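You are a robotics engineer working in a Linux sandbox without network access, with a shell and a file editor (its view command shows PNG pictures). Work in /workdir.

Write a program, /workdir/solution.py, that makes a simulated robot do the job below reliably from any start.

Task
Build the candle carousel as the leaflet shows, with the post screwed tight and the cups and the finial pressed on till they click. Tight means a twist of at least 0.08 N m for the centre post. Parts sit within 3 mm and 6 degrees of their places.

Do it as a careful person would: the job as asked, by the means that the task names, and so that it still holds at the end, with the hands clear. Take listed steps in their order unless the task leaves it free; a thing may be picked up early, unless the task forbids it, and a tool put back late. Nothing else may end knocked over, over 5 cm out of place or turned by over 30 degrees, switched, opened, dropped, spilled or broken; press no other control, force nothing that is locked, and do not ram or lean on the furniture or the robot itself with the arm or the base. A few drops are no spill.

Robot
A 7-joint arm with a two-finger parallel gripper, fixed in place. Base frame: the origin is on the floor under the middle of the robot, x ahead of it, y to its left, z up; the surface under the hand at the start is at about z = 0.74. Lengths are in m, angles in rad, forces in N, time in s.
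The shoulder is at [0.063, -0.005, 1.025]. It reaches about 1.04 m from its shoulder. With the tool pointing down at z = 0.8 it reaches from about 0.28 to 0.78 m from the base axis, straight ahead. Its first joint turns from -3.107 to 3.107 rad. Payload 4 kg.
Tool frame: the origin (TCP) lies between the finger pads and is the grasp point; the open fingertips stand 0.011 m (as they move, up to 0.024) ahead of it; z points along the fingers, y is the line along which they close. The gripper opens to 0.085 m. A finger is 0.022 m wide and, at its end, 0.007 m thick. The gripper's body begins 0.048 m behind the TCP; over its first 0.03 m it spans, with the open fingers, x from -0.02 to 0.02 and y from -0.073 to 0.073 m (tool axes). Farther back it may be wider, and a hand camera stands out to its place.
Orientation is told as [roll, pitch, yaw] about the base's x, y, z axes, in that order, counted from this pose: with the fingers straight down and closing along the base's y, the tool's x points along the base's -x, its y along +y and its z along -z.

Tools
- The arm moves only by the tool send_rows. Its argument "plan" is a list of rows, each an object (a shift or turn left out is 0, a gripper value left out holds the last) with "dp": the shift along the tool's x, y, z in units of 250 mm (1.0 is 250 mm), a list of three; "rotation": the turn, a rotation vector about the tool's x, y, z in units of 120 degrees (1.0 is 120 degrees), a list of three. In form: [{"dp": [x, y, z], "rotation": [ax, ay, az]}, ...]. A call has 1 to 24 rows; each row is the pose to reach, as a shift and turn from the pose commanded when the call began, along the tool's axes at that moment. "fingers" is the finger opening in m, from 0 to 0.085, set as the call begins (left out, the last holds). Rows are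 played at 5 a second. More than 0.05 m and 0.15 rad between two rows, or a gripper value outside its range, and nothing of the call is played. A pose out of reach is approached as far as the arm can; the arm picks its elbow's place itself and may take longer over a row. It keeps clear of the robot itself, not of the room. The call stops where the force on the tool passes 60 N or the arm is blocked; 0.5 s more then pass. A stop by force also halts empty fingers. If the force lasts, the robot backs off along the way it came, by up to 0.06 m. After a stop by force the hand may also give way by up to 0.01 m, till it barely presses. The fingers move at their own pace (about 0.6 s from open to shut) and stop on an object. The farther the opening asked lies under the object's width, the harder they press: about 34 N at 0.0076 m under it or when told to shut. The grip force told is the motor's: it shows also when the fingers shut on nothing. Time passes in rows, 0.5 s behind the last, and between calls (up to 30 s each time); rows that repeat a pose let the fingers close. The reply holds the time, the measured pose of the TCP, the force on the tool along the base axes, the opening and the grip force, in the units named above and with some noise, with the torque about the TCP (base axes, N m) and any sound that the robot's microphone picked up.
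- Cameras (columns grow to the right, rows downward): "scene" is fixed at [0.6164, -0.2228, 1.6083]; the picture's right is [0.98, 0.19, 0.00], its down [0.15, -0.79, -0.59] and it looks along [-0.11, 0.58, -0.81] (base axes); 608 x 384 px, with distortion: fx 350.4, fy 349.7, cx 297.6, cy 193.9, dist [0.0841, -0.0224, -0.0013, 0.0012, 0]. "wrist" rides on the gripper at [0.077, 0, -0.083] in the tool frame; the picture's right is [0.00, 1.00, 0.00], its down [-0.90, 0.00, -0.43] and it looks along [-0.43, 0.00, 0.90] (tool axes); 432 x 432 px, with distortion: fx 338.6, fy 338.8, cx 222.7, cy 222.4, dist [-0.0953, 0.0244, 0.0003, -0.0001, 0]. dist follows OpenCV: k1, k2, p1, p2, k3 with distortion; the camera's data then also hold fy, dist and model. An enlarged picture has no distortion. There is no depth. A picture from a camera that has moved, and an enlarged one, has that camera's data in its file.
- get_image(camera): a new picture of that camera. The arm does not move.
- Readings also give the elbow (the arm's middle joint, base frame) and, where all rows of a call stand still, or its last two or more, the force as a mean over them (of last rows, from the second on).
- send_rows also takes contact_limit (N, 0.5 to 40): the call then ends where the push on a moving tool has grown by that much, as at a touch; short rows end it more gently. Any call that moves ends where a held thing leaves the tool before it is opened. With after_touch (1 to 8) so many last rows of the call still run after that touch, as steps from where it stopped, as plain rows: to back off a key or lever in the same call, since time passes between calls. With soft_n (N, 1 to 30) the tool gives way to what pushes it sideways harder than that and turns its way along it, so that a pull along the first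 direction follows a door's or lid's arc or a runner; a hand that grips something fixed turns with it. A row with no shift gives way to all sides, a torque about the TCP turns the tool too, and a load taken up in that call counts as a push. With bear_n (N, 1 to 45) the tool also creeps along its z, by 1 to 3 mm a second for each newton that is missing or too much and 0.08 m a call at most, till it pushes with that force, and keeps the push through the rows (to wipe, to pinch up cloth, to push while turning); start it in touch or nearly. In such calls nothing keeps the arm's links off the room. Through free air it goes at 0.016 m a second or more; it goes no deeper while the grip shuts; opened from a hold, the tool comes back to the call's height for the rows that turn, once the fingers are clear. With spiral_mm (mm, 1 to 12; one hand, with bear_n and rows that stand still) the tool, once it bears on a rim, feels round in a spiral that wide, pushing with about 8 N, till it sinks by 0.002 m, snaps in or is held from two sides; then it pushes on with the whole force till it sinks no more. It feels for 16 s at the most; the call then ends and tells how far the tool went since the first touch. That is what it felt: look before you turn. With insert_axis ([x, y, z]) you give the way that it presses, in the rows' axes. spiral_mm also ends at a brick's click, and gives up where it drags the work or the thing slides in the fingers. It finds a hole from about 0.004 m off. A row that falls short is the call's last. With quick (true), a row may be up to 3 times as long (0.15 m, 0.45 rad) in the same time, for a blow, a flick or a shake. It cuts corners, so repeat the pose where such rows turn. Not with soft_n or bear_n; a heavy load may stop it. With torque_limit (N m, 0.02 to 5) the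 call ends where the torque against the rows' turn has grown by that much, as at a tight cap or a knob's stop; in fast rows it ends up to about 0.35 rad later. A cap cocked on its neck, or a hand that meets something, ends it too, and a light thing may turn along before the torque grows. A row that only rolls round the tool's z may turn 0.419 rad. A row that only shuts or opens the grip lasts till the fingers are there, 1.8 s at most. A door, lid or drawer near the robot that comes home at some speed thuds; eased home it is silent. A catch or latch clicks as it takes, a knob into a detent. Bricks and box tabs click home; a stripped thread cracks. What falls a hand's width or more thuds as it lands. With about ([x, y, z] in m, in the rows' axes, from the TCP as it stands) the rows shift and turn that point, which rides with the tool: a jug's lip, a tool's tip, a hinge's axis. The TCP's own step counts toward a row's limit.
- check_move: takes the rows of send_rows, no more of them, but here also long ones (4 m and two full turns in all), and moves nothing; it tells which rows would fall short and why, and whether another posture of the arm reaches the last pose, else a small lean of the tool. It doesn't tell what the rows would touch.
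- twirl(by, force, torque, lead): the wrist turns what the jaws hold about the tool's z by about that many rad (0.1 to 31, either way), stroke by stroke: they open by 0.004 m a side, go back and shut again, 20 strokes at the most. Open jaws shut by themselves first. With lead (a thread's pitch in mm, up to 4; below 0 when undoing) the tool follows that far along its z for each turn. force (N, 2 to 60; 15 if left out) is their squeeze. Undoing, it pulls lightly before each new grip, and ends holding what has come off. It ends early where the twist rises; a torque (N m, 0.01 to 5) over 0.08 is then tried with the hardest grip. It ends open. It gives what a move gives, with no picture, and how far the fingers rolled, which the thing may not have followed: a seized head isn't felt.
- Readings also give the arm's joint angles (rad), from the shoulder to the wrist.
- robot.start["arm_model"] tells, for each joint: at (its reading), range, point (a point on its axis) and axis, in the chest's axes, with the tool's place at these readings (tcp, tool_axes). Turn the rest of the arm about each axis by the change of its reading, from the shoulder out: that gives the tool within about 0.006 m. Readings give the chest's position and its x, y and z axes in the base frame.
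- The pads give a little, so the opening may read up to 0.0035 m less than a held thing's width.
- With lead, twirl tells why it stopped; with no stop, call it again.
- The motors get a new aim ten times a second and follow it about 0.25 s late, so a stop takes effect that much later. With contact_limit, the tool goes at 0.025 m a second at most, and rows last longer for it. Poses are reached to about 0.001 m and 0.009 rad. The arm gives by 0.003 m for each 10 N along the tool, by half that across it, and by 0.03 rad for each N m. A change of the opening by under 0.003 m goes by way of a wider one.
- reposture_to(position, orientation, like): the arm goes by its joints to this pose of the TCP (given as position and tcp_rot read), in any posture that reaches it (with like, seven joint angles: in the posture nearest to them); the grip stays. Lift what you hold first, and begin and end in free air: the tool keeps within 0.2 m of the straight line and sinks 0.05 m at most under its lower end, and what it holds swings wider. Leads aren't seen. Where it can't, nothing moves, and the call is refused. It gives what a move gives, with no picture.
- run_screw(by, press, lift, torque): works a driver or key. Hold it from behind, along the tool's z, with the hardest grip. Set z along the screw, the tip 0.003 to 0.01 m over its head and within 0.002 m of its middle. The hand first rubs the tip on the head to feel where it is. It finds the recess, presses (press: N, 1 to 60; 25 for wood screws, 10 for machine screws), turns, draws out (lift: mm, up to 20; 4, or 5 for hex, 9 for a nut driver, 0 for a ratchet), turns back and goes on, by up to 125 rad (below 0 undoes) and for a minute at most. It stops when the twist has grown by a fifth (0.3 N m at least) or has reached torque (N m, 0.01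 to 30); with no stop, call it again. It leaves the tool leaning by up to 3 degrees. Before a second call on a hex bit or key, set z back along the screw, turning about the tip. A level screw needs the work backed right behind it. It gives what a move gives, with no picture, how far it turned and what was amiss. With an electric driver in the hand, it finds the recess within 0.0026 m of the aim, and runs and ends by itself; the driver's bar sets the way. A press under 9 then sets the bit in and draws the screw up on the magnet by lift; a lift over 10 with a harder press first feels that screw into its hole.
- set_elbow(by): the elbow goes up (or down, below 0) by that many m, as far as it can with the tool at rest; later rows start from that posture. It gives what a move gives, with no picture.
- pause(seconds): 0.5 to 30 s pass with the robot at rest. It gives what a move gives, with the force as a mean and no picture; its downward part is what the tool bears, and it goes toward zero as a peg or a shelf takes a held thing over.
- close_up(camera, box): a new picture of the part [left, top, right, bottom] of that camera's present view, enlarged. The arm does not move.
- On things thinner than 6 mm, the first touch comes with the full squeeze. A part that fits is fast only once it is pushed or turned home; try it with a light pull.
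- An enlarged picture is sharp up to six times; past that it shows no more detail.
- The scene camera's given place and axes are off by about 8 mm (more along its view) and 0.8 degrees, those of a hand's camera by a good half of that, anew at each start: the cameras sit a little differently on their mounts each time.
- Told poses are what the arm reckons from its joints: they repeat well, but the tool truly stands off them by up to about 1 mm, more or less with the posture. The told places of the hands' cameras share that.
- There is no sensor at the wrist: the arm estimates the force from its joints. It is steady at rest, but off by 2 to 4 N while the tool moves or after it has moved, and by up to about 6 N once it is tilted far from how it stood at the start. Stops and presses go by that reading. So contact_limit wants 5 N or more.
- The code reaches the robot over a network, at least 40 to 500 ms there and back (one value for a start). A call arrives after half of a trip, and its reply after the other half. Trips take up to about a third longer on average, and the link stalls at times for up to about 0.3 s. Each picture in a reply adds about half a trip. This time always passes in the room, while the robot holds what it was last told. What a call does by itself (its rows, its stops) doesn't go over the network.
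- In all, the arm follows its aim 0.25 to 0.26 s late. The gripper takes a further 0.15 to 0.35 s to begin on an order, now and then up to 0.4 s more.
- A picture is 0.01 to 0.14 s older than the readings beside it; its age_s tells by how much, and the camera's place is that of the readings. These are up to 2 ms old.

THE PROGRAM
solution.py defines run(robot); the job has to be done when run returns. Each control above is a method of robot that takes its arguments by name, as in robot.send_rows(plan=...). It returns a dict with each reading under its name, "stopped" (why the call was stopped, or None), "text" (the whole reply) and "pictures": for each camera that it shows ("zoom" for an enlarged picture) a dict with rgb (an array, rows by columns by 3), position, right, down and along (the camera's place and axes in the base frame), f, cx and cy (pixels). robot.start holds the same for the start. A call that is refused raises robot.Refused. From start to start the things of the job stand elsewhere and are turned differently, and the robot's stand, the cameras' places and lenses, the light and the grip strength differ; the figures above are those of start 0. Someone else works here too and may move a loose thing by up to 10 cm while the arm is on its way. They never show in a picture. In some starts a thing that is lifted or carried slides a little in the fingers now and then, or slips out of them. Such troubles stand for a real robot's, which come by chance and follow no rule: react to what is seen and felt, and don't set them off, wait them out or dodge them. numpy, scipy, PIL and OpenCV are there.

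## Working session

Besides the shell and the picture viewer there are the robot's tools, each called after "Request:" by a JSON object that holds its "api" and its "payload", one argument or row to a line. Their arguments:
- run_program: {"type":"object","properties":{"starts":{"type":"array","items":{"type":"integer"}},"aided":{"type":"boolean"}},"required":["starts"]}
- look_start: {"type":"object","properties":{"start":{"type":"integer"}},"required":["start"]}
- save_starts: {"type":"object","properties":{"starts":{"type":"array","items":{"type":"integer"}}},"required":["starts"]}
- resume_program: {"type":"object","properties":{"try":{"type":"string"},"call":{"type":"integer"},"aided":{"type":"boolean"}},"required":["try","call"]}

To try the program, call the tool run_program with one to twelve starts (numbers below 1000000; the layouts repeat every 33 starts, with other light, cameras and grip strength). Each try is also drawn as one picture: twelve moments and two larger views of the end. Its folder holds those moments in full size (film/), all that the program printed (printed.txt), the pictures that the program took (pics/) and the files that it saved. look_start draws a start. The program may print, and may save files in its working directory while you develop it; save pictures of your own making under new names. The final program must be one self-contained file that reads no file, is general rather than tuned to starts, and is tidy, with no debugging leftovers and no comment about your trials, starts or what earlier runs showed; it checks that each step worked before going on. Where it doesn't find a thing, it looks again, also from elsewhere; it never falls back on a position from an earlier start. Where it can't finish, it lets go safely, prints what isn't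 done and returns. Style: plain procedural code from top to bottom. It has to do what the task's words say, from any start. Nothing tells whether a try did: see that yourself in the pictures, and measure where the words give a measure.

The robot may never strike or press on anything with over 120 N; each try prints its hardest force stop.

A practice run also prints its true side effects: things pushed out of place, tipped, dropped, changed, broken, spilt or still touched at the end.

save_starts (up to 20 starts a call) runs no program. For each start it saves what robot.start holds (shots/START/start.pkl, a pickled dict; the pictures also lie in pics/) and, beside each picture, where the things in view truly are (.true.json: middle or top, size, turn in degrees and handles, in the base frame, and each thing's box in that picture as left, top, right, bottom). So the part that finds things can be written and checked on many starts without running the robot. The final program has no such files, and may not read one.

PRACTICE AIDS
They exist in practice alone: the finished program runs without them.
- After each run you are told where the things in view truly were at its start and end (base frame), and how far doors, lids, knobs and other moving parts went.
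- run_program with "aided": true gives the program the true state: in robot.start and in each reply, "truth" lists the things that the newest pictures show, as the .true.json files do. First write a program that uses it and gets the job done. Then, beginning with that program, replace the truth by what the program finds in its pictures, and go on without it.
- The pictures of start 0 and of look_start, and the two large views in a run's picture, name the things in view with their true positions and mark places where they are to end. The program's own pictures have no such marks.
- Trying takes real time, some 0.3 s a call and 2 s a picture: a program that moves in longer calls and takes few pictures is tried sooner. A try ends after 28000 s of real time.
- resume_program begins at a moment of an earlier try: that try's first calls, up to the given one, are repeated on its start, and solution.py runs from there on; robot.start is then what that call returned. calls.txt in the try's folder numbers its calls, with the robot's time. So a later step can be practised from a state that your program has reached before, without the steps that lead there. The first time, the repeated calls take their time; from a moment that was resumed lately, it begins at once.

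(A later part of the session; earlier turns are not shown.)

View /workdir/tmp/a.png

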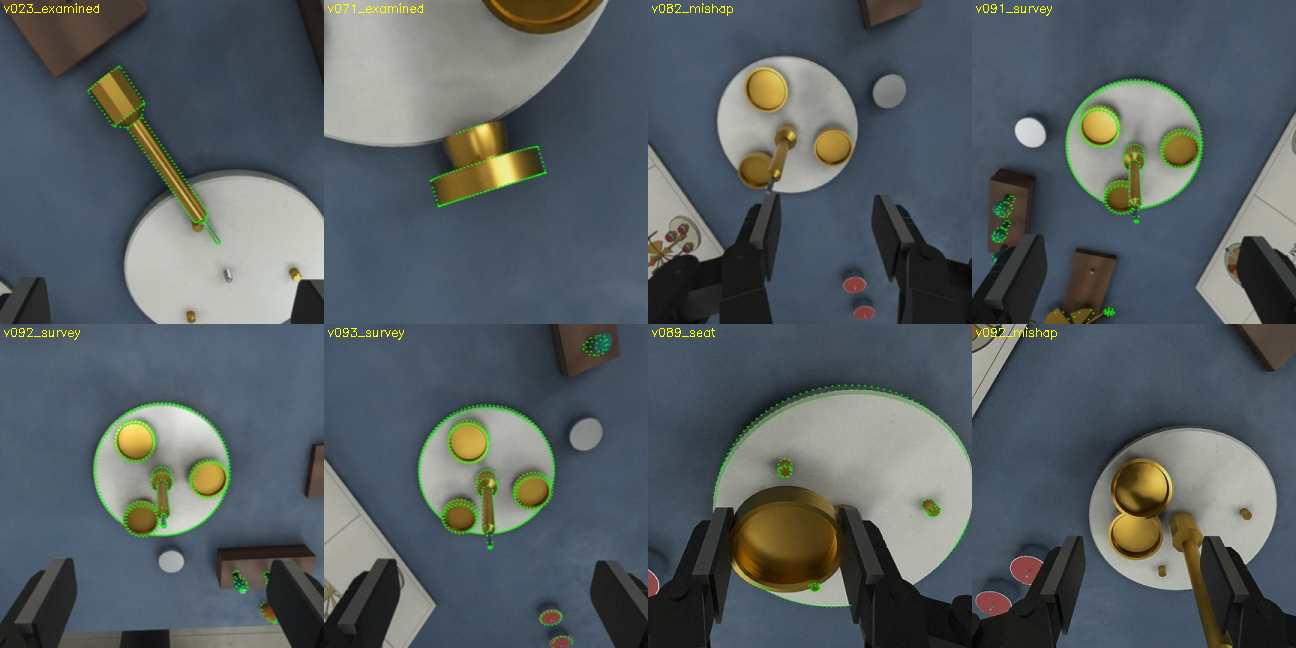

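```bash
cd /workdir && wc -l dev/src/* && cat dev/src/1_head.py dev/src/2_vision.py
```

```text
  220 dev/src/1_head.py
  467 dev/src/2_vision.py
  213 dev/src/3_motion.py
  167 dev/src/4_survey.py
  608 dev/src/5_build.py
  100 dev/src/6_main.py
 1775 total
"""Build the candle carousel: post, three cups, three tealights, fan, finial, three drops.

The hand camera surveys the table and is calibrated on the carousel's foot. Each part is found by
its colour, measured by fitting its outline, measured again in the hand, put in its place under a
force limit, and looked at once more when the fingers are clear.
"""
import cv2
import numpy as np
from scipy.ndimage import gaussian_filter1d
from scipy.optimize import least_squares
from scipy.spatial.transform import Rotation

TABLE = 0.74
UP = np.array([0.0, 0.0, 1.0])
THIRD = 2 * np.pi / 3

SHOULDER = np.array([0.06, 0.0, 1.025])
UPPER_ARM, FOREARM, HAND_LENGTH = 0.4208, 0.3143, 0.3095
REACH = 0.72
WIDE_OPEN = 0.085
WRIST_DRUMS = np.array([[(0, -0.2), (0.038, -0.104)], [(0, -0.36), (0.047, -0.15)]])
FINGERS_DOWN = np.diag([-1.0, 1.0, -1.0])
LENS = np.array([0.077, 0.0, -0.083])
LENS_AXES = Rotation.from_euler('zy', (np.pi / 2, -0.445)).as_matrix()

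# Turned shapes as (radius, height) in mm, from the bottom round to the top.
PROFILES = {
    'foot': [(86, 0), (86, 13), (84, 15), (0, 15)],
    'stud': [(3, 15), (3, 25.2), (2, 28), (0, 28)],
    'peg': [(3.95, 15), (3.95, 23), (3, 24), (0, 24)],
    'post': [(0, 0), (12.6, 0), (12.6, 26), (6, 32), (6, 114), (2, 118), (2, 138), (1.2, 140), (0, 140)],
    'cup': [(0, 0), (13, 0), (13, 13.5), (22.47, 13.5), (22.47, 24), (20.27, 24)],
    'tealight': [(0, 0), (19, 0), (19, 18), (0, 18)],
    'wax': [(18.37, 17.8), (0, 17.8)],
    'fan': [(8, 9), (8, 36), (3, 36), (3, 43), (2, 44), (0, 44)],
    'ring': [(4.4, 6), (8, 6), (8, 10), (4.4, 10), (4.4, 6)],
    'finial': [(0, 0), (9, 0), (10, 10), (9.6, 16.8), (6.4, 26.2), (0.8, 36), (0, 36)],
    'drop': [(0, 0), (0.7, 0), (3, 9), (3.5, 16), (3.5, 44), (7.17, 48), (7.17, 59), (4, 63), (0, 63)],
    'head': [(3.5, 28), (3.5, 44), (7.17, 48), (7.17, 59), (4, 63), (0, 63)],
}
BLADE = np.array([(10, 2.7, 9), (62.1, 19.4, 15.9), (68.1, -0.2, 8), (62, -19.8, 0.2), (10, -2.8, 7)]) / 1000
PEG_CIRCLE, RING_CIRCLE = 0.056, 0.086

# count: pieces in the kit; stock: a part's height over the table as it is supplied;
# width: across the grip; gape: finger opening round it; tips: height of the fingertips on it;
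# seat: its height when built in; travel: its way from first touch down to the seat;
# lying: its slant when it has fallen over; holds: where it may be taken then, as (height, width).
PARTS = {
    'foot': dict(count=1, colour='white', radius=0.086, height=0.028, stock=0.0),
    'fan': dict(count=1, colour='brass', radius=0.094, height=0.044, stock=0.0205, width=0.016, gape=0.034,
                tips=0.016, seat=0.1355, travel=0.0205, lying=0.3, holds=[(0.028, 0.016)]),
    'post': dict(count=1, colour='brass', radius=0.013, height=0.140, stock=0.012, width=0.012, gape=0.034,
                 tips=0.081, seat=0.016, travel=0.012, lying=1.64, holds=[(0.055, 0.012), (0.09, 0.012)]),
    'cup': dict(count=3, colour='brass', radius=0.0225, height=0.024, stock=0.0, width=0.045, gape=0.060,
                tips=0.009, seat=0.016, travel=0.008, lying=1.4, holds=[(0.018, 0.045)]),
    'tealight': dict(count=3, colour='red', radius=0.019, height=0.018, stock=0.0, width=0.038, gape=0.053,
                     tips=0.009, seat=0.032, travel=0.008, lying=1.57, holds=[(0.012, 0.038)]),
    'drop': dict(count=3, colour='teal', radius=0.007, height=0.063, stock=0.006, width=0.0144, gape=0.030,
                 tips=0.0505, seat=0.098, travel=0.0475, lying=1.465, holds=[(0.054, 0.0144), (0.028, 0.007)]),
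    'finial': dict(count=1, colour='orange', radius=0.010, height=0.036, stock=0.0, width=0.0196, gape=0.036,
                   tips=0.004, seat=0.1715, travel=0.008, lying=1.63, holds=[(0.0125, 0.0196)]),
}
ORDER = ('post', 'cup', 'tealight', 'fan', 'finial', 'drop')
MOST_MISHAPS = 14

# All that is known at the moment: readings, the commanded pose, the camera's error, the things.
world = {}


# ---------------------------------------------------------------- geometry

def turn(vector):
    return Rotation.from_rotvec(vector).as_matrix()


def turn_vector(matrix):
    return Rotation.from_matrix(matrix).as_rotvec()


def unit(vector):
    return vector / (np.linalg.norm(vector, axis=-1, keepdims=True) + 1e-15)


def wrap(angle, period=2 * np.pi):
    return (angle + period / 2) % period - period / 2


def level(angle):
    return np.array([np.cos(angle), np.sin(angle), 0.0])


def bearing(p):
    return np.arctan2(p[1] - SHOULDER[1], p[0] - SHOULDER[0])


def apart(p, q):
    return np.hypot(p[0] - q[0], p[1] - q[1])


def yaw_of(R):
    return np.arctan2(R[1, 0] - R[0, 1], R[0, 0] + R[1, 1])


def slant_of(R):
    return np.arccos(np.clip(R[2, 2], -1, 1))


def shortest_turn(a, b):
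    """The least rotation that takes direction a to direction b."""
    axis = np.cross(a, b)
    return turn(unit(axis) * np.arctan2(np.linalg.norm(axis), a @ b))


def hand_axes(heading, tilt):
    """Tool axes with the camera's side toward heading, and the fingers tilted toward that side."""
    return turn(UP * (heading + np.pi)) @ FINGERS_DOWN @ turn([0, tilt, 0])


def heading_of(R):
    return np.arctan2(R[1, 1], R[0, 1]) + np.pi / 2


def new_thing(kind, p, R=np.eye(3)):
    """A thing is 'sure' as long as there is no doubt about what it stands on and which way up."""
    return dict(kind=kind, p=np.array(p, float), R=np.array(R), sure=True)


def point_on(thing, height):
    return thing['p'] + thing['R'][:, 2] * height


def middle_of(thing):
    return point_on(thing, PARTS[thing['kind']]['height'] / 2)


def nudged(thing, by=np.zeros(3), twist=np.zeros(3), pivot=0.0):
    """The thing, shifted, and turned about the point of its axis at the pivot's height."""
    R = turn(twist) @ thing['R']
    return dict(thing, p=point_on(thing, pivot) + by - R[:, 2] * pivot, R=R)


def size_of(kind):
    """Radius of a ball round the part's middle that holds it."""
    return np.hypot(PARTS[kind]['radius'], PARTS[kind]['height'] / 2)


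def solids(shape):
    """The turned solids of a shape, as (profile, offset)."""
    names = [(shape, np.zeros(3))]
    if shape == 'foot':
        names += [('stud', np.zeros(3))] + [('peg', PEG_CIRCLE * level(k * THIRD)) for k in range(3)]
    if shape == 'fan':
        names += [('ring', RING_CIRCLE * level(k * THIRD)) for k in range(3)]
    return [(np.array(PROFILES[name]) / 1000, offset) for name, offset in names]


def plates(shape):
    return [BLADE @ turn(UP * (k + 0.5) * THIRD / 2).T for k in range(6)] if shape == 'fan' else []


def circle(radius, height, count):
    angles = np.arange(count) * 2 * np.pi / count
    return np.c_[radius * np.cos(angles), radius * np.sin(angles), np.full(count, height)]


def line(a, b, step):
    count = max(1, int(np.linalg.norm(b - a) / step))
    return a + (b - a) * (np.arange(count)[:, None] + 0.5) / count


def skin(kind):
    """Points on a part's surface, in its own frame."""
    if kind not in world['skins']:
        points = [line(a, b, 0.01) for plate in plates(kind) for a, b in zip(plate, plate[1:])] + plates(kind)
        for profile, offset in solids(kind):
            for a, b in zip(profile, profile[1:]):
                for radius, height in np.linspace(a, b, 1 + int(np.linalg.norm(b - a) / 0.012), endpoint=False):
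                    points.append(circle(radius, height, 4 + int(radius * 500)) + offset)
        world['skins'][kind] = np.vstack(points)
    return world['skins'][kind]


def surface(thing):
    return skin(thing['kind']) @ thing['R'].T + thing['p']


def floor_of(thing):
    return surface(thing)[:, 2].min()


def fallen(thing):
    return slant_of(thing['R']) > 0.6


def fingertip(opening):
    """How far the fingertips stand ahead of the TCP."""
    return 0.011 + 0.93 * (np.sqrt(0.05715 ** 2 - (opening / 2 - 0.005) ** 2) - 0.043)


def hand_boxes(opening):
    """The half of the hand on the tool's +y side, as boxes (low corner, high corner)."""
    half, tip = opening / 2, fingertip(opening)
    return np.array([
        [(-0.011, half, tip - 0.038), (0.011, half + 0.0075, tip)],
        [(-0.008, half, tip - 0.038), (0.008, half + 0.014, tip - 0.006)],
        [(-0.014, half, tip - 0.056), (0.014, half + 0.033, tip - 0.038)],
        [(-0.019, half / 2, -0.085), (0.019, 0.063 + half / 4, tip - 0.056)],
        [(-0.014, -0.042, -0.105), (0.014, 0.042, -0.048)],
        [(-0.054, -0.017, -0.122), (-0.030, 0.017, -0.084)],
        [(0.066, -0.014, -0.118), (0.100, 0.014, -0.082)],
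        [(0.030, -0.006, -0.128), (0.070, 0.006, -0.104)],
        [(0.030, -0.047, -0.166), (0.079, 0.047, -0.140)]])




def hand_corners(R, opening):
    """The corners of the hand's boxes about the TCP, indexed by box, side and corner."""
    return np.array([[[(x, side * y, z) for x in box[:, 0] for y in box[:, 1] for z in box[:, 2]]
                      for side in (1, -1)] for box in hand_boxes(opening)]) @ R.T
# ---------------------------------------------------------------- pictures

def corrected(view):
    """Sets a hand camera view's true place from its told place and the calibration."""
    p, R = view['told']
    view['p'], view['R'] = p + R @ world['lens error'][:3], R @ turn(world['lens error'][3:])
    return view


def make_view(picture):
    u, _, vt = np.linalg.svd(np.column_stack([picture['right'], picture['down'], picture['along']]))
    p, R = np.array(picture['position']), u @ vt
    rgb = picture['rgb'].astype(np.float32)
    return dict(told=(p, R), p=p, R=R, f=picture['f'], centre=np.array([picture['cx'], picture['cy']]),
                rgb=rgb, colours=colours(rgb))


def colours(rgb):
    """A mask for each material, by the ratios of red and blue to green."""
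    smooth = cv2.GaussianBlur(rgb, (0, 0), 0.7) + 4
    red, blue = np.log(smooth[..., 0] / smooth[..., 1]), np.log(smooth[..., 2] / smooth[..., 1])
    table = (blue - red > 0.16) & (blue > 0.05) & (red > -0.4)
    table_light = np.median(smooth[..., 1][table]) if table.sum() > 500 else 80
    grey = (np.abs(red - 0.03) < 0.11) & (blue > -0.22) & (blue < 0.08) & ~table
    return dict(table=table,
                white=grey & (smooth[..., 1] > 1.35 * table_light),
                brass=(blue < -0.36) & (red < -0.75 * blue),
                orange=(blue < -0.3) & (red > 0.3) & (red > 0.1 - 0.26 * blue) & (red < 0.1 - blue),
                red=(red > 0.42) & (blue > -0.4 * red),
                teal=(red < -0.3) & (blue < -0.33 * red),
                wood=(red > 0.13) & (blue < -0.06) & (blue > -1.6 * red))


def project(view, points):
    local = (points - view['p']) @ view['R']
    return view['centre'] + view['f'] * local[..., :2] / np.maximum(local[..., 2:], 0.005)


def back_project(view, pixel, z):
    ray = view['R'] @ np.r_[(pixel - view['centre']) / view['f'], 1]
    return view['p'] + ray * (z - view['p'][2]) / min(ray[2], -0.05)


def pixel_size(view, point):
    return max((point - view['p']) @ view['R'][:, 2], 0.03) / view['f']


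def paint(view, bodies):
    """Mask of convex bodies, each given by its corners."""
    mask = np.zeros(view['rgb'].shape[:2], np.uint8)
    for corners in bodies:
        pixels = np.clip(project(view, corners), -3000, 3000)
        cv2.fillConvexPoly(mask, cv2.convexHull(np.round(pixels * 16).astype(np.int32)), 1, shift=4)
    return mask


def grow(mask, pixels):
    size = 2 * int(pixels) + 1
    return cv2.dilate(mask.astype(np.uint8), cv2.getStructuringElement(cv2.MORPH_ELLIPSE, (size, size))) > 0


def tool_pose(view):
    """The tool's pose when a hand camera picture was taken."""
    p, R = view['told']
    return p - R @ LENS_AXES.T @ LENS, R @ LENS_AXES.T


def hand_view(picture, opening):
    view = corrected(make_view(picture))
    p, R = tool_pose(view)
    fingers = p + hand_corners(R, opening)[:3].reshape(-1, 8, 3)
    view.update(tool=(p, R), opening=opening, fingers=grow(paint(view, fingers), view['f'] / 80))
    return view


def look(point=None, radius=0.0):
    """A hand camera picture of the ball round a point, or of the camera's whole view."""
    box = [0, 0, 432, 432]
    p, R = world['p'], world['R']
    if point is not None:
        lens = world['first pictures']['wrist']
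        aim = corrected(dict(told=(p + R @ LENS, R @ LENS_AXES), f=lens['f'],
                             centre=np.array([lens['cx'], lens['cy']])))
        half = np.clip(radius / pixel_size(aim, point), 36, 216)
        u, v = np.clip(project(aim, point), half, 432 - half)
        box = [int(u - half), int(v - half), int(u + half), int(v + half)]
    picture = world['robot'].close_up(camera='wrist', box=box)['pictures']['zoom']
    view = hand_view(picture, world['reading']['width'])
    world['p'], world['R'] = view['tool']
    world['reading error'] += 0.2 * (world['reading']['position'] - world['p'] - world['reading error'])
    return view


def lookup(mask, pixels, outside=False):
    u, v = np.round(np.clip(pixels, -1, 5000)).astype(int).T
    inside = (u >= 0) & (v >= 0) & (u < mask.shape[1]) & (v < mask.shape[0])
    return np.where(inside, mask[v * inside, u * inside], outside).T


# ---------------------------------------------------------------- fitting outlines

def visible_shape(thing):
    """What shows of a thing: a tealight's tin mirrors the table, and the block hides a drop's stem."""
    if thing['kind'] == 'tealight':
        return 'wax'
    if thing['kind'] == 'drop' and thing['p'][2] < TABLE + 0.015 and slant_of(thing['R']) < 0.3:
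        return 'head'
    return thing['kind']


def turned_edges(profile, eye, step):
    """Points and tangents on the creases and the contour of a turned solid that face the eye."""
    sides = np.diff(profile, axis=0)
    normals = unit(sides[:, ::-1] * (1, -1))
    distance, toward = np.hypot(eye[0], eye[1]), np.arctan2(eye[1], eye[0])
    edges = []
    for i, (radius, height) in enumerate(profile):
        if radius > 0:
            points = circle(radius, height, int(np.clip(2 * np.pi * radius / step, 6, 140)))
            outward = unit(points * (1, 1, 0))
            sight = np.c_[((eye - points) * outward).sum(1), eye[2] - points[:, 2]]
            faces = normals[max(i - 1, 0):i + 1]
            facing = (sight @ faces.T > 0).sum(1)
            keep = facing >= 1 if faces[0] @ faces[-1] < 0.85 else facing == 1
            edges.append(np.c_[points, np.cross(UP, outward)][keep])
    for (radius, height), (widening, rise) in zip(profile, sides):
        offset = radius + widening / rise * (eye[2] - height) if rise > 0 else np.inf
        if abs(offset) < distance:
            for side in (1, -1):
                outward = level(toward + side * np.arccos(offset / distance))
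                start, along = radius * outward + height * UP, widening * outward + rise * UP
                points = line(start, start + along, step * np.linalg.norm(eye - start) / distance)
< truncated lines 361-408 >
...es = np.vstack(edges)
    points = edges[:, :3] @ R.T + p
    pixels = project(view, points)
    keep = ((pixels > 4) & (pixels < np.array(view['rgb'].shape[1::-1]) - 5)).all(1)
    keep &= ~hidden_by(shape, edges[:, :3], eye) & ~hidden_by_hand(view, points)
    for other in others:
        keep &= ~hidden_by(other['kind'], (points - other['p']) @ other['R'], (view['p'] - other['p']) @ other['R'])
    return edges[keep, :3], edges[keep, 3:]


def nearest_edges(image, pixels, normals, reach):
    """Distance along each normal to the likeliest edge in the image, and a weight for it."""
    steps = np.arange(-reach - 2, reach + 2.1, 0.5)
    cuts = 0
    for aside in (-1.5, -0.5, 0.5, 1.5):
        at = (pixels + aside * normals[:, ::-1] * (1, -1))[:, None] + steps[:, None] * normals[:, None]
        cuts = cuts + cv2.remap(image, at.astype(np.float32), None, cv2.INTER_LINEAR, borderMode=cv2.BORDER_REPLICATE)
    slope = np.linalg.norm(np.atleast_3d(gaussian_filter1d(cuts / 2, 1.4, axis=1, order=1)), axis=2)
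    peak = (slope > np.roll(slope, 1, 1)) & (slope >= np.roll(slope, -1, 1)) & (np.abs(steps) <= reach)
    merit = peak * slope / (slope + 8) * np.exp(-(steps / reach) ** 2)
    rows, best = np.arange(len(pixels)), np.clip(merit.argmax(1), 1, len(steps) - 2)
    before, top, after = slope[rows, best - 1], slope[rows, best], slope[rows, best + 1]
    found = (merit[rows, best] > 0) & (top > 2.5)
    distance = steps[best] + 0.25 * (before - after) / np.minimum(before - 2 * top + after, -1e-6)
    return distance * found, found * top / (top + 6)


def refine(thing, views, freedom, axes=np.eye(3), pivot=0.0, reach=0.003, others=()):
    """Fits a thing's outline to the edges in the views.

    freedom: how far it may be off along and about the given axes, at the pivot's height on its axis.
    The result has 'match', the share of its outline that lies on edges, and 'spread', its covariance.
    """
    fit = dict(thing, match=0.0, spread=np.eye(6))
    anchor = point_on(thing, pivot)
    whiten = np.kron(np.eye(2), axes.T) / np.array(freedom)[:, None]
    for share in (1, 1, 0.7, 0.5, 0.3, 0.15, 0, 0):
        centre = point_on(fit, pivot)
        rows = [whiten]
        wanted = [-whiten @ np.r_[centre - anchor, turn_vector(fit['R'] @ thing['R'].T)]]
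        on_edge = []
        for view in views:
            points, tangents = visible_edges(fit, view, others)
            if len(points) < 6:
                continue
            points, tangents = points @ fit['R'].T + fit['p'], tangents @ fit['R'].T
            pixels = project(view, points)
            normals = unit(project(view, points + 1e-5 * tangents) - pixels)[:, ::-1] * (-1, 1)
            span = np.clip(round(share * reach / pixel_size(view, middle_of(fit))), 2, 30)
            rgb = view['rgb']
            image = rgb[..., 0] - rgb[..., 1] if visible_shape(fit) == 'wax' else rgb
            distance, weight = nearest_edges(image, pixels, normals, span)
            on_edge.append((weight > 0.35) & (np.abs(distance) < 1.3))
            weight = weight / np.sqrt(1 + (distance / (0.4 * span)) ** 2)
            shift = np.column_stack([((project(view, points + 1e-5 * d) - pixels) * normals).sum(1) / 1e-5
                                     for d in np.eye(3)])
            rows.append(np.c_[shift, np.cross(points - centre, shift)] * weight[:, None])
            wanted.append(distance * weight)
        if not on_edge:
            return dict(fit, match=0.0)
        rows, wanted = np.vstack(rows), np.concatenate(wanted)
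        fit['spread'] = np.linalg.inv(rows.T @ rows)
        change = fit['spread'] @ rows.T @ wanted
        fit['R'] = turn(change[3:]) @ fit['R']
        fit['p'] = centre + change[:3] - fit['R'][:, 2] * pivot
        fit['match'] = np.concatenate(on_edge).mean()
    return fit


def best_fit(guesses, *args, **options):
    """Refines one guess after the other, till one fits beyond doubt, and gives the best."""
    fits = []
    for guess in guesses:
        fits.append(refine(guess, *args, **options))
        if fits[-1]['match'] > 0.85:
            break
    return max(fits, key=lambda fit: fit['match'])


# ---------------------------------------------------------------- finding things

def silhouette(thing, view, shape=None):
    """Mask of a thing's coloured body; the post's steel needle is left out."""
    shape = shape or visible_shape(thing)
    bodies = plates(shape)
    for profile, offset in solids(shape):
        profile = profile[profile[:, 1] < 0.12]
        bodies += [np.vstack([circle(*a, 20), circle(*b, 20)]) + offset for a, b in zip(profile, profile[1:])]
    return paint(view, [body @ thing['R'].T + thing['p'] for body in bodies])


def best_overlap(thing, view, evidence, reach):
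    """Slides a thing's silhouette over a colour mask: the best score and the shift in pixels."""
    size = pixel_size(view, middle_of(thing))
    rim = int(np.clip(0.006 / size, 2, 12))
    half = int(min(1.4 * size_of(thing['kind']) / size, 330)) + rim
    corner = np.round(project(view, middle_of(thing))) - half
    patch = dict(view, centre=view['centre'] - corner, rgb=np.empty((2 * half + 1, 2 * half + 1, 0)))
    inside = silhouette(thing, patch) > 0
    border = grow(inside, rim) & ~inside
    kernel = inside / max(inside.sum(), 1) - 0.7 * border / max(border.sum(), 1)
    reach = int(reach) + 1
    move = np.c_[np.eye(2), reach - corner]
    window = cv2.warpAffine(evidence, move, (2 * (half + reach) + 1,) * 2, borderValue=0.4)
    _, score, _, at = cv2.minMaxLoc(cv2.matchTemplate(window, kernel.astype(np.float32), cv2.TM_CCORR))
    return score, np.array(at) - reach


def colour_evidence(kind, view, known):
    """1 where the view has the kind's colour, 0 where not, 0.4 where something else is in the way."""
    evidence = view['colours'][PARTS[kind]['colour']].astype(np.float32)
    blocked = view['fingers'] | (kind == 'foot') & (view['colours']['brass'] | view['colours']['red'])
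    evidence[blocked] = np.maximum(evidence[blocked], 0.4)
    if world['leaflet'] is not None:
        evidence[paint(view, [leaflet_face(2, 2)]) > 0] = 0
    for other in known:
        if other['kind'] != 'foot':
            covered = grow(silhouette(other, view, other['kind']), 0.002 / pixel_size(view, other['p']) + 1)
            alike = {PARTS[kind]['colour'], PARTS[other['kind']]['colour']} <= {'brass', 'orange'}
            evidence[covered] = 0.4 if alike or other['kind'] == kind else np.maximum(evidence[covered], 0.4)
    return evidence


def slide_onto(thing, view, evidence, reach):
    """The thing, moved level to where its silhouette covers the evidence best."""
    for pixels in (reach, 5):
        score, shift = best_overlap(thing, view, evidence, pixels)
        middle = middle_of(thing)
        moved = back_project(view, project(view, middle) + shift, middle[2]) - middle
        thing = dict(thing, p=thing['p'] + moved, score=score)
        if score < 0.35:
            break
    return thing


def attitudes(kind, slants):
    """Axes of a part at the given slants, turned every way that makes a difference."""
    spins = np.arange(12) * THIRD / 12 if kind == 'fan' else [0]
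    return [turn(slant * level(way)) @ turn(UP * spin) for slant in slants for spin in spins
            for way in np.linspace(0, 2 * np.pi, 1 + int((30 - len(spins)) * np.sin(slant)), endpoint=False)]


def standing_poses(kind):
    """The ways a part stands as it is supplied, as (height over the table, axes)."""
    return [(PARTS[kind]['stock'], R) for R in attitudes(kind, [0])]


def fallen_poses(kind):
    slants = {'fan': [0, 0.3], 'cup': [0.96, np.pi]}.get(kind, [PARTS[kind]['lying']])
    return [(-floor_of(new_thing(kind, np.zeros(3), R)), R) for R in attitudes(kind, slants)]


def peg_yaw(foot, view):
    """The foot's turn, from where the circle of its pegs is not white."""
    pixels = project(view, foot['p'] + circle(PEG_CIRCLE, 0.02, 360))
    dark = 1.0 * lookup(~view['colours']['white'] & ~view['fingers'], pixels)
    marks = dark + lookup(view['colours']['brass'], pixels)
    return np.radians(gaussian_filter1d(marks.reshape(3, 120).sum(0), 3, mode='wrap').argmax())


def find(kind, view, known, poses, sway=0.005):
    """All the things of a kind that a view shows besides the known ones, the best first."""
    evidence = colour_evidence(kind, view, known)
    _, _, stats, centres = cv2.connectedComponentsWithStats(grow(evidence > 0.5, 2).astype(np.uint8))
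    found = []
    for (_, _, wide, tall, area), centre in zip(stats[1:], centres[1:]):
        spot = back_project(view, centre, TABLE + 0.02)
        size = pixel_size(view, spot)
        if apart(spot, SHOULDER) > 1.05 or area * size ** 2 < 0.6 * PARTS[kind]['radius'] ** 2:
            continue
        guesses = []
        for height, R in poses:
            to_middle = R[:, 2] * PARTS[kind]['height'] / 2
            p = back_project(view, centre, TABLE + height + to_middle[2]) - to_middle
            guesses.append(slide_onto(new_thing(kind, p, R), view, evidence, min(max(wide, tall) / 2 + 4, 100)))
        guesses = sorted((g for g in guesses if g['score'] > 0.42), key=lambda g: -g['score'])[:3]
        if kind == 'foot':
            guesses = [dict(g, R=turn(UP * peg_yaw(g, view))) for g in guesses]
        fits = [refine(g, [view], [0.01, 0.01, sway / 10, sway, sway, 0.2], reach=max(0.003, size_of(kind) / 15),
                       others=known) for g in guesses]
        for fit in fits:
            fit['score'] = best_overlap(fit, view, evidence, 0)[0]
        fits = [fit for fit in fits if fit['score'] > 0.45 and fit['match'] > 0.45]
        found += sorted(fits, key=merit_of)[-1:]
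    return sorted(found, key=merit_of, reverse=True)


def merit_of(fit):
    return fit['score'] + fit['match']


def leaflet_face(across, up):
    """A grid of points on the leaflet's sloping face."""
    foot, facing = world['leaflet']
    return np.array([foot + a * level(facing + np.pi / 2) + s * (0.134 * level(facing) + 0.265 * UP)
                     for a in np.linspace(-0.225, 0.225, across) for s in np.linspace(0, 1, up)])


def table_grid():
    x, y = np.meshgrid(np.arange(-0.4, 1.2, 0.01), np.arange(-1.1, 1.1, 0.01))
    return np.dstack([x, y, np.full_like(x, TABLE)])


def table_map(views, colour):
    """For each table cell: how many views show it, and how many show it in that colour."""
    grid = table_grid()
    seen = [lookup(~view['fingers'], project(view, grid)) for view in views]
    hits = [lookup(view['colours'][colour] & ~view['fingers'], project(view, grid)) for view in views]
    return np.sum(seen, 0), np.sum(hits, 0)


def find_leaflet(views):
    """The middle of the leaflet's lower edge and the way it slopes: white, with table on three sides."""
    seen, white = table_map(views, 'white')
    white = (white / np.maximum(seen, 1)).astype(np.float32)
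    table = (table_map(views, 'table')[1] > 0).astype(np.float32)
    offsets = np.dstack(np.meshgrid(*[np.arange(-30, 31) * 0.01] * 2))
    grid = table_grid()
    best, leaflet = 2.3, None
    for facing in np.radians(np.arange(-120, 120, 2)):
        back, aside = offsets @ level(facing)[:2], np.abs(offsets @ level(facing + np.pi / 2)[:2])
        zones = [(white, (back > 0) & (back < 0.04) & (aside < 0.21)),
                 (table, (back < 0) & (back > -0.03) & (aside < 0.21)),
                 (table, (back > 0) & (back < 0.04) & (aside > 0.22) & (aside < 0.27))]
        score = sum(cv2.filter2D(mask, -1, zone.astype(np.float32) / zone.sum()) for mask, zone in zones)
        if score.max() > best:
            best, leaflet = score.max(), (grid.reshape(-1, 3)[score.argmax()], facing)
    return leaflet


def find_more(views):
    """Adds the missing parts that the views show to the loose ones: as supplied, or else fallen."""
    for kind in missing():
        known = all_but(None)
        taken = [other['p'] for other in known if other['kind'] == kind] + world['empty spots']
        fits = []
        for sure in (True, False) if world['built'] else (True,):
            poses, sway = (standing_poses(kind), 0.005) if sure else (fallen_poses(kind), 0.05)
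            fits += [dict(fit, sure=sure) for view in views for fit in find(kind, view, known, poses, sway)
                     if all(apart(fit['p'], spot) > 0.02 for spot in taken)]
            if fits and max(map(merit_of, fits)) > 1.4:
                break
        world['loose'] += sorted(fits, key=merit_of)[-1:]


def crossing(views, pixels, near):
    """Where the lines of sight through one pixel of each view meet."""
    rays = [unit(back_project(view, pixel, TABLE) - view['p']) for view, pixel in zip(views, pixels)]
    across = [np.eye(3) - np.outer(ray, ray) for ray in rays] + [0.002 * np.eye(3)]
    return np.linalg.solve(sum(across), sum(a @ p for a, p in zip(across, [view['p'] for view in views] + [near])))


def patch_near(evidence, pixel, span):
    """The middle of the colour patch that is both large and near a pixel; None if there is none."""
    count, _, stats, centres = cv2.connectedComponentsWithStats(grow(evidence > 0.5, 3).astype(np.uint8))
    weights = stats[1:, 4] / span ** 2 * np.exp(-(np.linalg.norm(centres[1:] - pixel, axis=1) / (2 * span)) ** 2)
    return centres[1 + weights.argmax()] if count > 1 and weights.max() > 0.04 else None


def locate(thing, views):
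    """A part's whole pose, whichever way it lies, from several views of the place where it is thought to be."""
    kind, known, middle = thing['kind'], all_but(thing), middle_of(thing)
    sights = []
    for view in views:
        evidence = colour_evidence(kind, view, known)
        pixel = patch_near(evidence, project(view, middle), size_of(kind) / pixel_size(view, middle))
        sights += [] if pixel is None else [(view, evidence, pixel)]
    if not sights:
        return dict(thing, match=0.0, score=0.0)
    views, evidences, pixels = zip(*sights)
    middle = crossing(views, pixels, middle)

    def overlaid(guess, reach):
        scores, shifts = zip(*(best_overlap(guess, view, evidence, reach / pixel_size(view, middle))
                               for view, evidence in zip(views, evidences)))
        at = middle_of(guess)
        moved = crossing(views, [project(view, at) + by for view, by in zip(views, shifts)], at) - at
        return dict(nudged(guess, moved * (reach > 0)), score=np.mean(scores))

    slants = np.arange(0, 0.8, 0.25) if kind == 'fan' else np.linspace(0, np.pi, 13)
    guesses = [overlaid(new_thing(kind, middle - R[:, 2] * PARTS[kind]['height'] / 2, R), size_of(kind) / 2)
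               for R in attitudes(kind, slants)]
    guesses = sorted(guesses, key=lambda guess: -guess['score'])[:24 if kind == 'cup' else 8]
    fits = [refine(guess, views, [0.01, 0.01, 0.01, 0.2, 0.2, 0.2], reach=max(0.003, size_of(kind) / 10), others=known)
            for guess in guesses]
    return max((overlaid(fit, 0) for fit in fits), key=merit_of)
```

```bash
cd /workdir && cat dev/src/3_motion.py dev/src/4_survey.py
```

```text
# ---------------------------------------------------------------- moving

class Mishap(Exception):
    """A step went wrong and has to be tried anew."""


class BadGrip(Mishap):
    """The held part has to be put back and taken anew."""


def note(reading):
    """Takes in a reply. The commanded pose is not told, so it is tracked from the measured one."""
    p = reading['position'] - world['reading error']
    R = Rotation.from_euler('xyz', reading['tcp_rot']).as_matrix() @ FINGERS_DOWN
    aim, axes = world.get('aim', (p, R))
    shift, twist = p - aim, turn_vector(R @ axes.T)
    shift *= np.where(np.abs(shift) > 0.0012, 1, 0.25)
    twist *= 1 if np.linalg.norm(twist) > 0.014 else 0.25
    world.update(reading=reading, p=p, R=R, aim=(aim + shift, turn(twist) @ axes))
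    if any(sound in str(reading.get('heard')) for sound in ('snap', 'click')):
        world['fast'] = True
    dev_reading(reading)  #D
    return reading


def play(poses, **options):
    """Sends poses as rows; notices when a held part is gone."""
    for first in range(0, len(poses), 24):
        rows = poses[first:first + 24]
        start, axes = world['aim']
        plan = [{'dp': ((p - start) @ axes / 0.25).tolist(), 'rotation': (turn_vector(axes.T @ R) / THIRD).tolist()}
                for p, R in rows]
        reading = world['robot'].send_rows(plan=plan, **options)
        world['aim'] = rows[-1]
        note(reading)
        if world['held'] and (reading['width'] < world['held']['width'] - 0.005 or 'left the tool' in reading['text']):
            lose_part()
        if reading['stopped'] or np.linalg.norm(world['p'] - rows[-1][0]) > 0.004:
            break
    return reading


def lose_part():
    kind = world['held']['kind']
    world.update(held=None, astray=True)
    raise Mishap(f'the {kind} slipped out of the fingers')


def straight(p, R, step):
    start, axes = world['aim']
    twist = turn_vector(R @ axes.T)
    count = int(max(np.linalg.norm(p - start) / step, np.linalg.norm(twist) / 0.13)) + 1
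    return [(start + (p - start) * s, turn(twist * s) @ axes) for s in np.arange(1, count + 1) / count]


def move(p, R, step=0.03, **options):
    return play(straight(p, R, step) + [(p, R)], **options)


def shift(by, step=0.02, **options):
    p, R = world['aim']
    return move(p + by, R, max(step, np.linalg.norm(by) / 22), **options)


def lift(height, step=0.015, **options):
    p, R = world['aim']
    rows = thinned([leaned(at, R, at) for at in np.linspace(p, p + height * UP, 60)], step)
    return play(rows + rows[-1:], **options)


def set_fingers(opening):
    return play([world['aim']], fingers=opening)['width']


def centre_over(target, point=np.zeros(3)):
    """Brings a point that rides with the tool over a target, as well as the arm's steps allow."""
    for _ in range(3):
        error = (target - world['p'] - world['R'] @ point) * (1, 1, 0)
        if np.abs(error).max() < 0.00062:
            break
        shift(0.75 * error)
    dev_log('  centred', (target - world['p'] - world['R'] @ point)[:2] * 1e3)  #D


def lined_up(p, R):
    """Whether a pose lies about straight over or under the tool, and is turned like it."""
    return apart(p, world['p']) < 0.02 and np.linalg.norm(turn_vector(R.T @ world['R'])) < 0.1


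def wrist_of(p, R):
    return p - HAND_LENGTH * R[:, 2]


def wrist_roll(p, R, spare=0.0):
    """The last joint's angle for a tool pose with the elbow up; infinite if the arm cannot take it."""
    wrist = wrist_of(p, R)
    span = np.linalg.norm(wrist - SHOULDER)
    if not 0.27 + spare < span < REACH - spare:
        return np.inf
    bend = np.arccos((span ** 2 + FOREARM ** 2 - UPPER_ARM ** 2) / (2 * span * FOREARM))
    forearm = turn(bend * level(bearing(wrist) + np.pi / 2)) @ unit(wrist - SHOULDER)
    if not 0.25 + 3 * spare < np.arccos(forearm @ R[:, 2]) < 1.9 - 3 * spare:
        return np.inf
    hinge = np.cross(forearm, R[:, 2])
    return np.arctan2(hinge @ R[:, 0], -hinge @ R[:, 1])


def leaned(p, R, pivot):
    """The pose, leaned about a pivot as far as it takes to bring the wrist within the arm's span."""
    outward = level(bearing(p))
    for _ in range(110):
        wrist = wrist_of(p, R) - SHOULDER
        too_far = np.linalg.norm(wrist) > REACH
        if not too_far and np.linalg.norm(wrist) > 0.265 and wrist @ outward > 0.18:
            break
        step = turn(np.cross(UP, outward) * (-0.01 if too_far else 0.01))
        p, R = pivot + step @ (p - pivot), step @ R
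    return p, R


def carried(held, p, R):
    """A part, given in the tool's frame, as it stands in the room."""
    return dict(held, p=p + R @ held['p'], R=R @ held['R'])


def in_hand(thing, p, R):
    return dict(thing, p=(thing['p'] - p) @ R, R=R.T @ thing['R'])


def all_but(thing):
    return [other for other in world['built'] + world['loose'] if other is not thing]


def obstacles(without=None):
    """Points on everything that is known to stand on the table."""
    points = [surface(thing) for thing in all_but(without)] + [np.zeros((0, 3))]
    return np.vstack(points + ([leaflet_face(40, 26)] if world['leaflet'] else []))


def clutter(height):
    """Points over the table cells that show something unknown."""
    return table_grid()[world['cover'] == 2] + height * UP


def box_distance(points, boxes):
    outside = np.maximum(np.maximum(boxes[:, None, 0] - points, points - boxes[:, None, 1]), 0)
    return np.sqrt((outside ** 2).sum(2).min(initial=1.0))


def clearance(p, R, opening, points, held=None):
    """The least distance of some points from the hand and the part in it."""
    local = (points - p) @ R
    local[:, 1] = np.abs(local[:, 1])
    local = local[(np.abs(local - (0.02, 0, -0.16)) < (0.12, 0.11, 0.22)).all(1)]
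    radial = np.c_[np.hypot(local[:, 0], local[:, 1]), local[:, 2]]
    room = min(box_distance(local, hand_boxes(opening)), box_distance(radial, WRIST_DRUMS))
    if held:
        part, size = carried(held, p, R), PARTS[held['kind']]
        local = (points - part['p']) @ part['R']
        radial = np.c_[np.hypot(local[:, 0], local[:, 1]), local[:, 2]]
        room = min(room, box_distance(radial, np.array([[(0, 0), (size['radius'], size['height'])]])))
    return room


def thinned(poses, step=0.044):
    """As few of the poses, after the first, as the limits of a row allow."""
    rows = [poses[0]]
    for pose, (p, R) in zip(poses[1:], poses[2:]):
        if np.linalg.norm(p - rows[-1][0]) > step or np.trace(R @ rows[-1][1].T) < 1 + 2 * np.cos(0.135):
            rows.append(pose)
    return rows[1:] + poses[-1:]


def arc(p, R):
    """Poses from here round the robot to a goal, turning the way that keeps the last joint in range."""
    start, axes = world['aim']
    rolls = world['reading']['joint angles'][6], np.nan_to_num(wrist_roll(p, R), posinf=0)
    first, last = [bearing(at) + roll + wrap(heading_of(pose) - bearing(at) - roll)
                   for at, pose, roll in zip((start, p), (axes, R), rolls)]
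    rest = turn_vector(axes.T @ turn(UP * (first - last)) @ R)
    ends = np.array([(apart(at, SHOULDER), bearing(at), at[2]) for at in (start, p)])
    count = 2 + int(np.linalg.norm(p - start) / 0.008 + (abs(last - first) + np.linalg.norm(rest)) / 0.025)
    return [(SHOULDER * (1, 1, 0) + radius * level(angle) + z * UP, turn(UP * (last - first) * s) @ axes @ turn(rest * s))
            for s, (radius, angle, z) in zip(np.linspace(0, 1, count), np.linspace(*ends, count))]


def travel(p, R, **options):
    """Goes to a pose by the lowest way that keeps clear of everything."""
    way = arc(p, R)
    points = np.vstack([obstacles(), clutter(0.035)])
    opening = max(world['reading']['width'], options.get('fingers', 0))
    for floor in min(way[0][0][2], p[2]) + np.arange(0, 0.4, 0.02):
        over = [(at + max(floor - at[2], 0) * UP, axes) for at, axes in way]
        rows = thinned([leaned(at, axes, at) for at, axes in over])
        if all(clearance(*pose, opening, points, world['held']) > 0.022 for pose in over[:1] + rows):
            break
    up, down = [thinned([leaned(at, a[1], at) for at in np.linspace(a[0], b[0], 40)]) if a[0][2] != b[0][2] else []
                for a, b in ((way[0], over[0]), (over[-1], way[-1]))]
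    reading = play(up + rows + down + [leaned(p, R, p)], **options)
    if reading['stopped'] or np.linalg.norm(world['p'] - p) > 0.02:
        raise Mishap('the arm did not get where it was sent')


def viewpoint(point, heading, tilt, distance):
    """A tool pose from which the hand camera sees a point clear of the fingers."""
    R = hand_axes(heading, tilt)
    p = point - R @ (LENS + distance * unit(LENS_AXES @ (0, -0.15, 1)))
    points = obstacles()
    while clearance(*leaned(p, R, point), WIDE_OPEN, points) < 0.025:
        p = p + 0.02 * unit(p + R @ LENS - point)
    return leaned(p, R, point)


# ---------------------------------------------------------------- surveying

def built(kind):
    return [thing for thing in world['built'] if thing['kind'] == kind]


def held_part(*pose):
    """The part in the hand, if any, as it stands in the room."""
    return [carried(world['held'], *(pose or (world['p'], world['R'])))] if world['held'] else []


def cover_of(grid, views):
    """For each table point: 0 if it is hidden, 1 if it is bare, 2 if something unknown covers it."""
    seen, bare = False, False
    for view in views:
        blocked = view['fingers'].copy()
        for thing in all_but(None):
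            margin = (0.002 if fallen(thing) else 0.006) / pixel_size(view, thing['p'])
            blocked |= grow(silhouette(thing, view, thing['kind']), min(margin, 30) + 1)
        if world['leaflet']:
            blocked |= paint(view, [leaflet_face(2, 2)]) > 0
        seen |= lookup(~blocked, project(view, grid))
        bare |= lookup(view['colours']['table'] & ~blocked, project(view, grid))
    return seen * np.where(bare, 1, 2)


def note_cover(views):
    cover = cover_of(table_grid(), views)
    world['cover'][cover > 0] = cover[cover > 0]


def table_bearings():
    """The range of bearings in which the scene camera shows table within reach."""
    grid = table_grid().reshape(-1, 3)
    view = make_view(world['first pictures']['scene'])
    grid = grid[lookup(view['colours']['table'], project(view, grid)) & (np.abs(apart(grid.T, SHOULDER) - 0.6) < 0.2)]
    return np.percentile(bearing(grid.T), (14, 86)) if len(grid) > 500 else (-0.7, 1.3)


def missing():
    kinds = [thing['kind'] for thing in all_but(None) + held_part()]
    return [kind for kind, part in PARTS.items() for _ in range(part['count'] - kinds.count(kind))]


def go_and_look(pose, *ball):
    travel(*pose, **({} if world['held'] else {'fingers': WIDE_OPEN}))
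    return look(*ball)


def views_round(point, radius, distance):
    """Pictures of a place from three sides, each taken only when it is asked for."""
    side = np.sign(world['reading']['joint angles'][6] + 1e-6)
    for roll in (1.9, 0, -1.9):
        yield go_and_look(viewpoint(point, bearing(point) + side * roll, -0.1, distance), point, radius)


def survey():
    """Looks over the table for the loose parts, from more places as long as one is missing."""
    low, high = table_bearings()
    views = []
    for radius, height, tilt, wider, count in ((0.5, 0.41, 0.55, 0, 3), (0.4, 0.36, 0.3, 0.3, 4),
                                               (0.58, 0.36, 0.65, 0.15, 5)):
        fresh = [view for foot in built('foot') if wider for view in views_round(foot['p'], 0.2, height)]
        angles = np.linspace(low - wider, high + wider, count)
        for angle in angles[::1 if bearing(world['p']) < angles.mean() else -1]:
            p = SHOULDER * (1, 1, 0) + radius * level(angle) + (TABLE + height) * UP
            fresh.append(go_and_look((p, hand_axes(angle, tilt))))
        views += fresh
        world['leaflet'] = find_leaflet(views) or world['leaflet']
        find_more(fresh)
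        note_cover(views)
        dev_survey(fresh, low, high)  #D
        if not missing():
            break


def examine(thing):
    """Measures from three sides how a part lies, and what stands close round it."""
    size = size_of(thing['kind'])
    views = list(views_round(middle_of(thing), size + 0.04, 0.18 + size))
    fit = locate(thing, views)
    dev_show('examined', views, [fit] * 3, thing)  #D
    if fit['match'] < 0.45 or fit['score'] < 0.4:
        world['empty spots'] = [thing['p']]
        raise Mishap(f'the {thing["kind"]} is not where it was')
    thing.update(fit)
    x, y = np.mgrid[-0.08:0.08:0.003, -0.08:0.08:0.003] + middle_of(thing)[:2, None, None]
    grid = np.dstack([x, y, np.full_like(x, TABLE)])
    covered = cv2.morphologyEx((cover_of(grid, views) == 2).astype(np.uint8), cv2.MORPH_OPEN, np.ones((3, 3)))
    thing['beside'] = grid[covered > 0]
    note_cover(views)


def refit_level(guesses, view, others):
    """The best fit of a thing that can only have moved level."""
    return best_fit(guesses, [view], [0.003, 0.003, 0.0001, 0.001, 0.001, 0.02], others=others + held_part())


def find_carousel():
    """Looks whether the foot stands where it was; if not, finds it and moves what is built on it along."""
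    foot = built('foot')[0]
    old, yaw = foot['p'], yaw_of(foot['R'])
    for view in views_round(old, 0.2, 0.36):
        fit = refit_level([foot], view, all_but(foot))
        dev_show('carousel', [view], [fit], foot)  #D
        if fit['match'] > 0.6 and apart(fit['p'], old) < 0.003 and built('cup'):
            return
        for fit in find('foot', view, held_part(), standing_poses('foot')):
            new, spoke = np.r_[fit['p'][:2], old[2]], fit['R'][:, 0]
            if built('cup'):
                cups = [new_thing('cup', at) for at in new + circle(PEG_CIRCLE, PARTS['cup']['seat'], 72)]
                spoke = refit_level(cups, view, [])['p'] - new
            twist = turn(UP * wrap(np.arctan2(spoke[1], spoke[0]) - yaw, THIRD))
            for thing in world['built']:
                thing.update(p=new + twist @ (thing['p'] - old), R=twist @ thing['R'])
            dev_show('refound', [view], [foot])  #D
            return
    raise Mishap('the foot is not to be seen')


def solve_lens(views, fits):
    """Sets the camera's error so that all views agree on the foot; gives the foot and the worst misfit."""
    sights = [in_hand(fit, view['p'], view['R']) for fit, view in zip(fits, views)]
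    arm_error = np.diag([0.00025] * 3 + [0.002] * 3) ** 2
    weights = [np.linalg.inv(np.linalg.cholesky(fit['spread'] + arm_error)) for fit in fits]

    def misfits(x):
        world['lens error'] = x[:6]
        rows = [x[:6] / ([0.005] * 3 + [0.01] * 3), [(x[8] - TABLE) / 0.0005]]
        for view, sight, weight in zip(map(corrected, views), sights, weights):
            seen = carried(sight, view['p'], view['R'])
            twist = np.cross(UP, seen['R'][:, 2]) + UP * wrap(yaw_of(seen['R']) - x[9], THIRD)
            rows.append(weight @ np.r_[seen['p'] - x[6:9], twist])
        return np.concatenate(rows)

    x = least_squares(misfits, np.r_[world['lens error'], fits[-1]['p'], yaw_of(fits[-1]['R'])], x_scale=0.001).x
    return new_thing('foot', x[6:9], turn(UP * x[9])), np.abs(misfits(x)).max()


def calibrate():
    """Looks at the foot from all sides to learn how the hand camera sits on its mount."""
    if 'foot' in missing():
        raise Mishap('the foot is not to be seen')
    foot = next(thing for thing in world['loose'] if thing['kind'] == 'foot')
    side = np.sign(world['reading']['joint angles'][6] + 1e-6)
    views, fits = [], []
    for roll, tilt, distance in ((0, 0.6, 0.3), (1.1, -0.1, 0.22), (2.3, 0.1, 0.32), (-0.3, -0.15, 0.2),
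                                 (-1.2, 0.1, 0.32), (-2.3, 0, 0.21)):
        pose = viewpoint(foot['p'], bearing(foot['p']) + side * roll, tilt, distance)
        view = go_and_look(pose, middle_of(foot), 0.105)
        guess = slide_onto(foot, view, colour_evidence('foot', view, []), 70)
        if guess['score'] < 0.3 or apart(guess['p'], foot['p']) > 0.03:
            raise Mishap('the foot is not where it was')
        views.append(view)
        fits.append(dict(guess, R=turn(UP * peg_yaw(guess, view))))
    for reach in (0.008, 0.003, 0.003):
        fits = [refine(fit, [view], [0.01, 0.01, 0.01, 0.01, 0.01, 0.1], reach=reach, others=all_but(foot))
                for fit, view in zip(fits, views)]
        fit, misfit = solve_lens(views, fits)
        fits = [fit] * len(views)
        dev_log('lens', world['lens error'] * 1e3, 'misfit', misfit, dev_thing(fit))  #D
    if misfit > 8:
        world['lens error'] = np.zeros(6)
        raise Mishap('the views of the foot disagree')
    world.update(loose=all_but(foot), built=[dict(fit, slot=0)])
```

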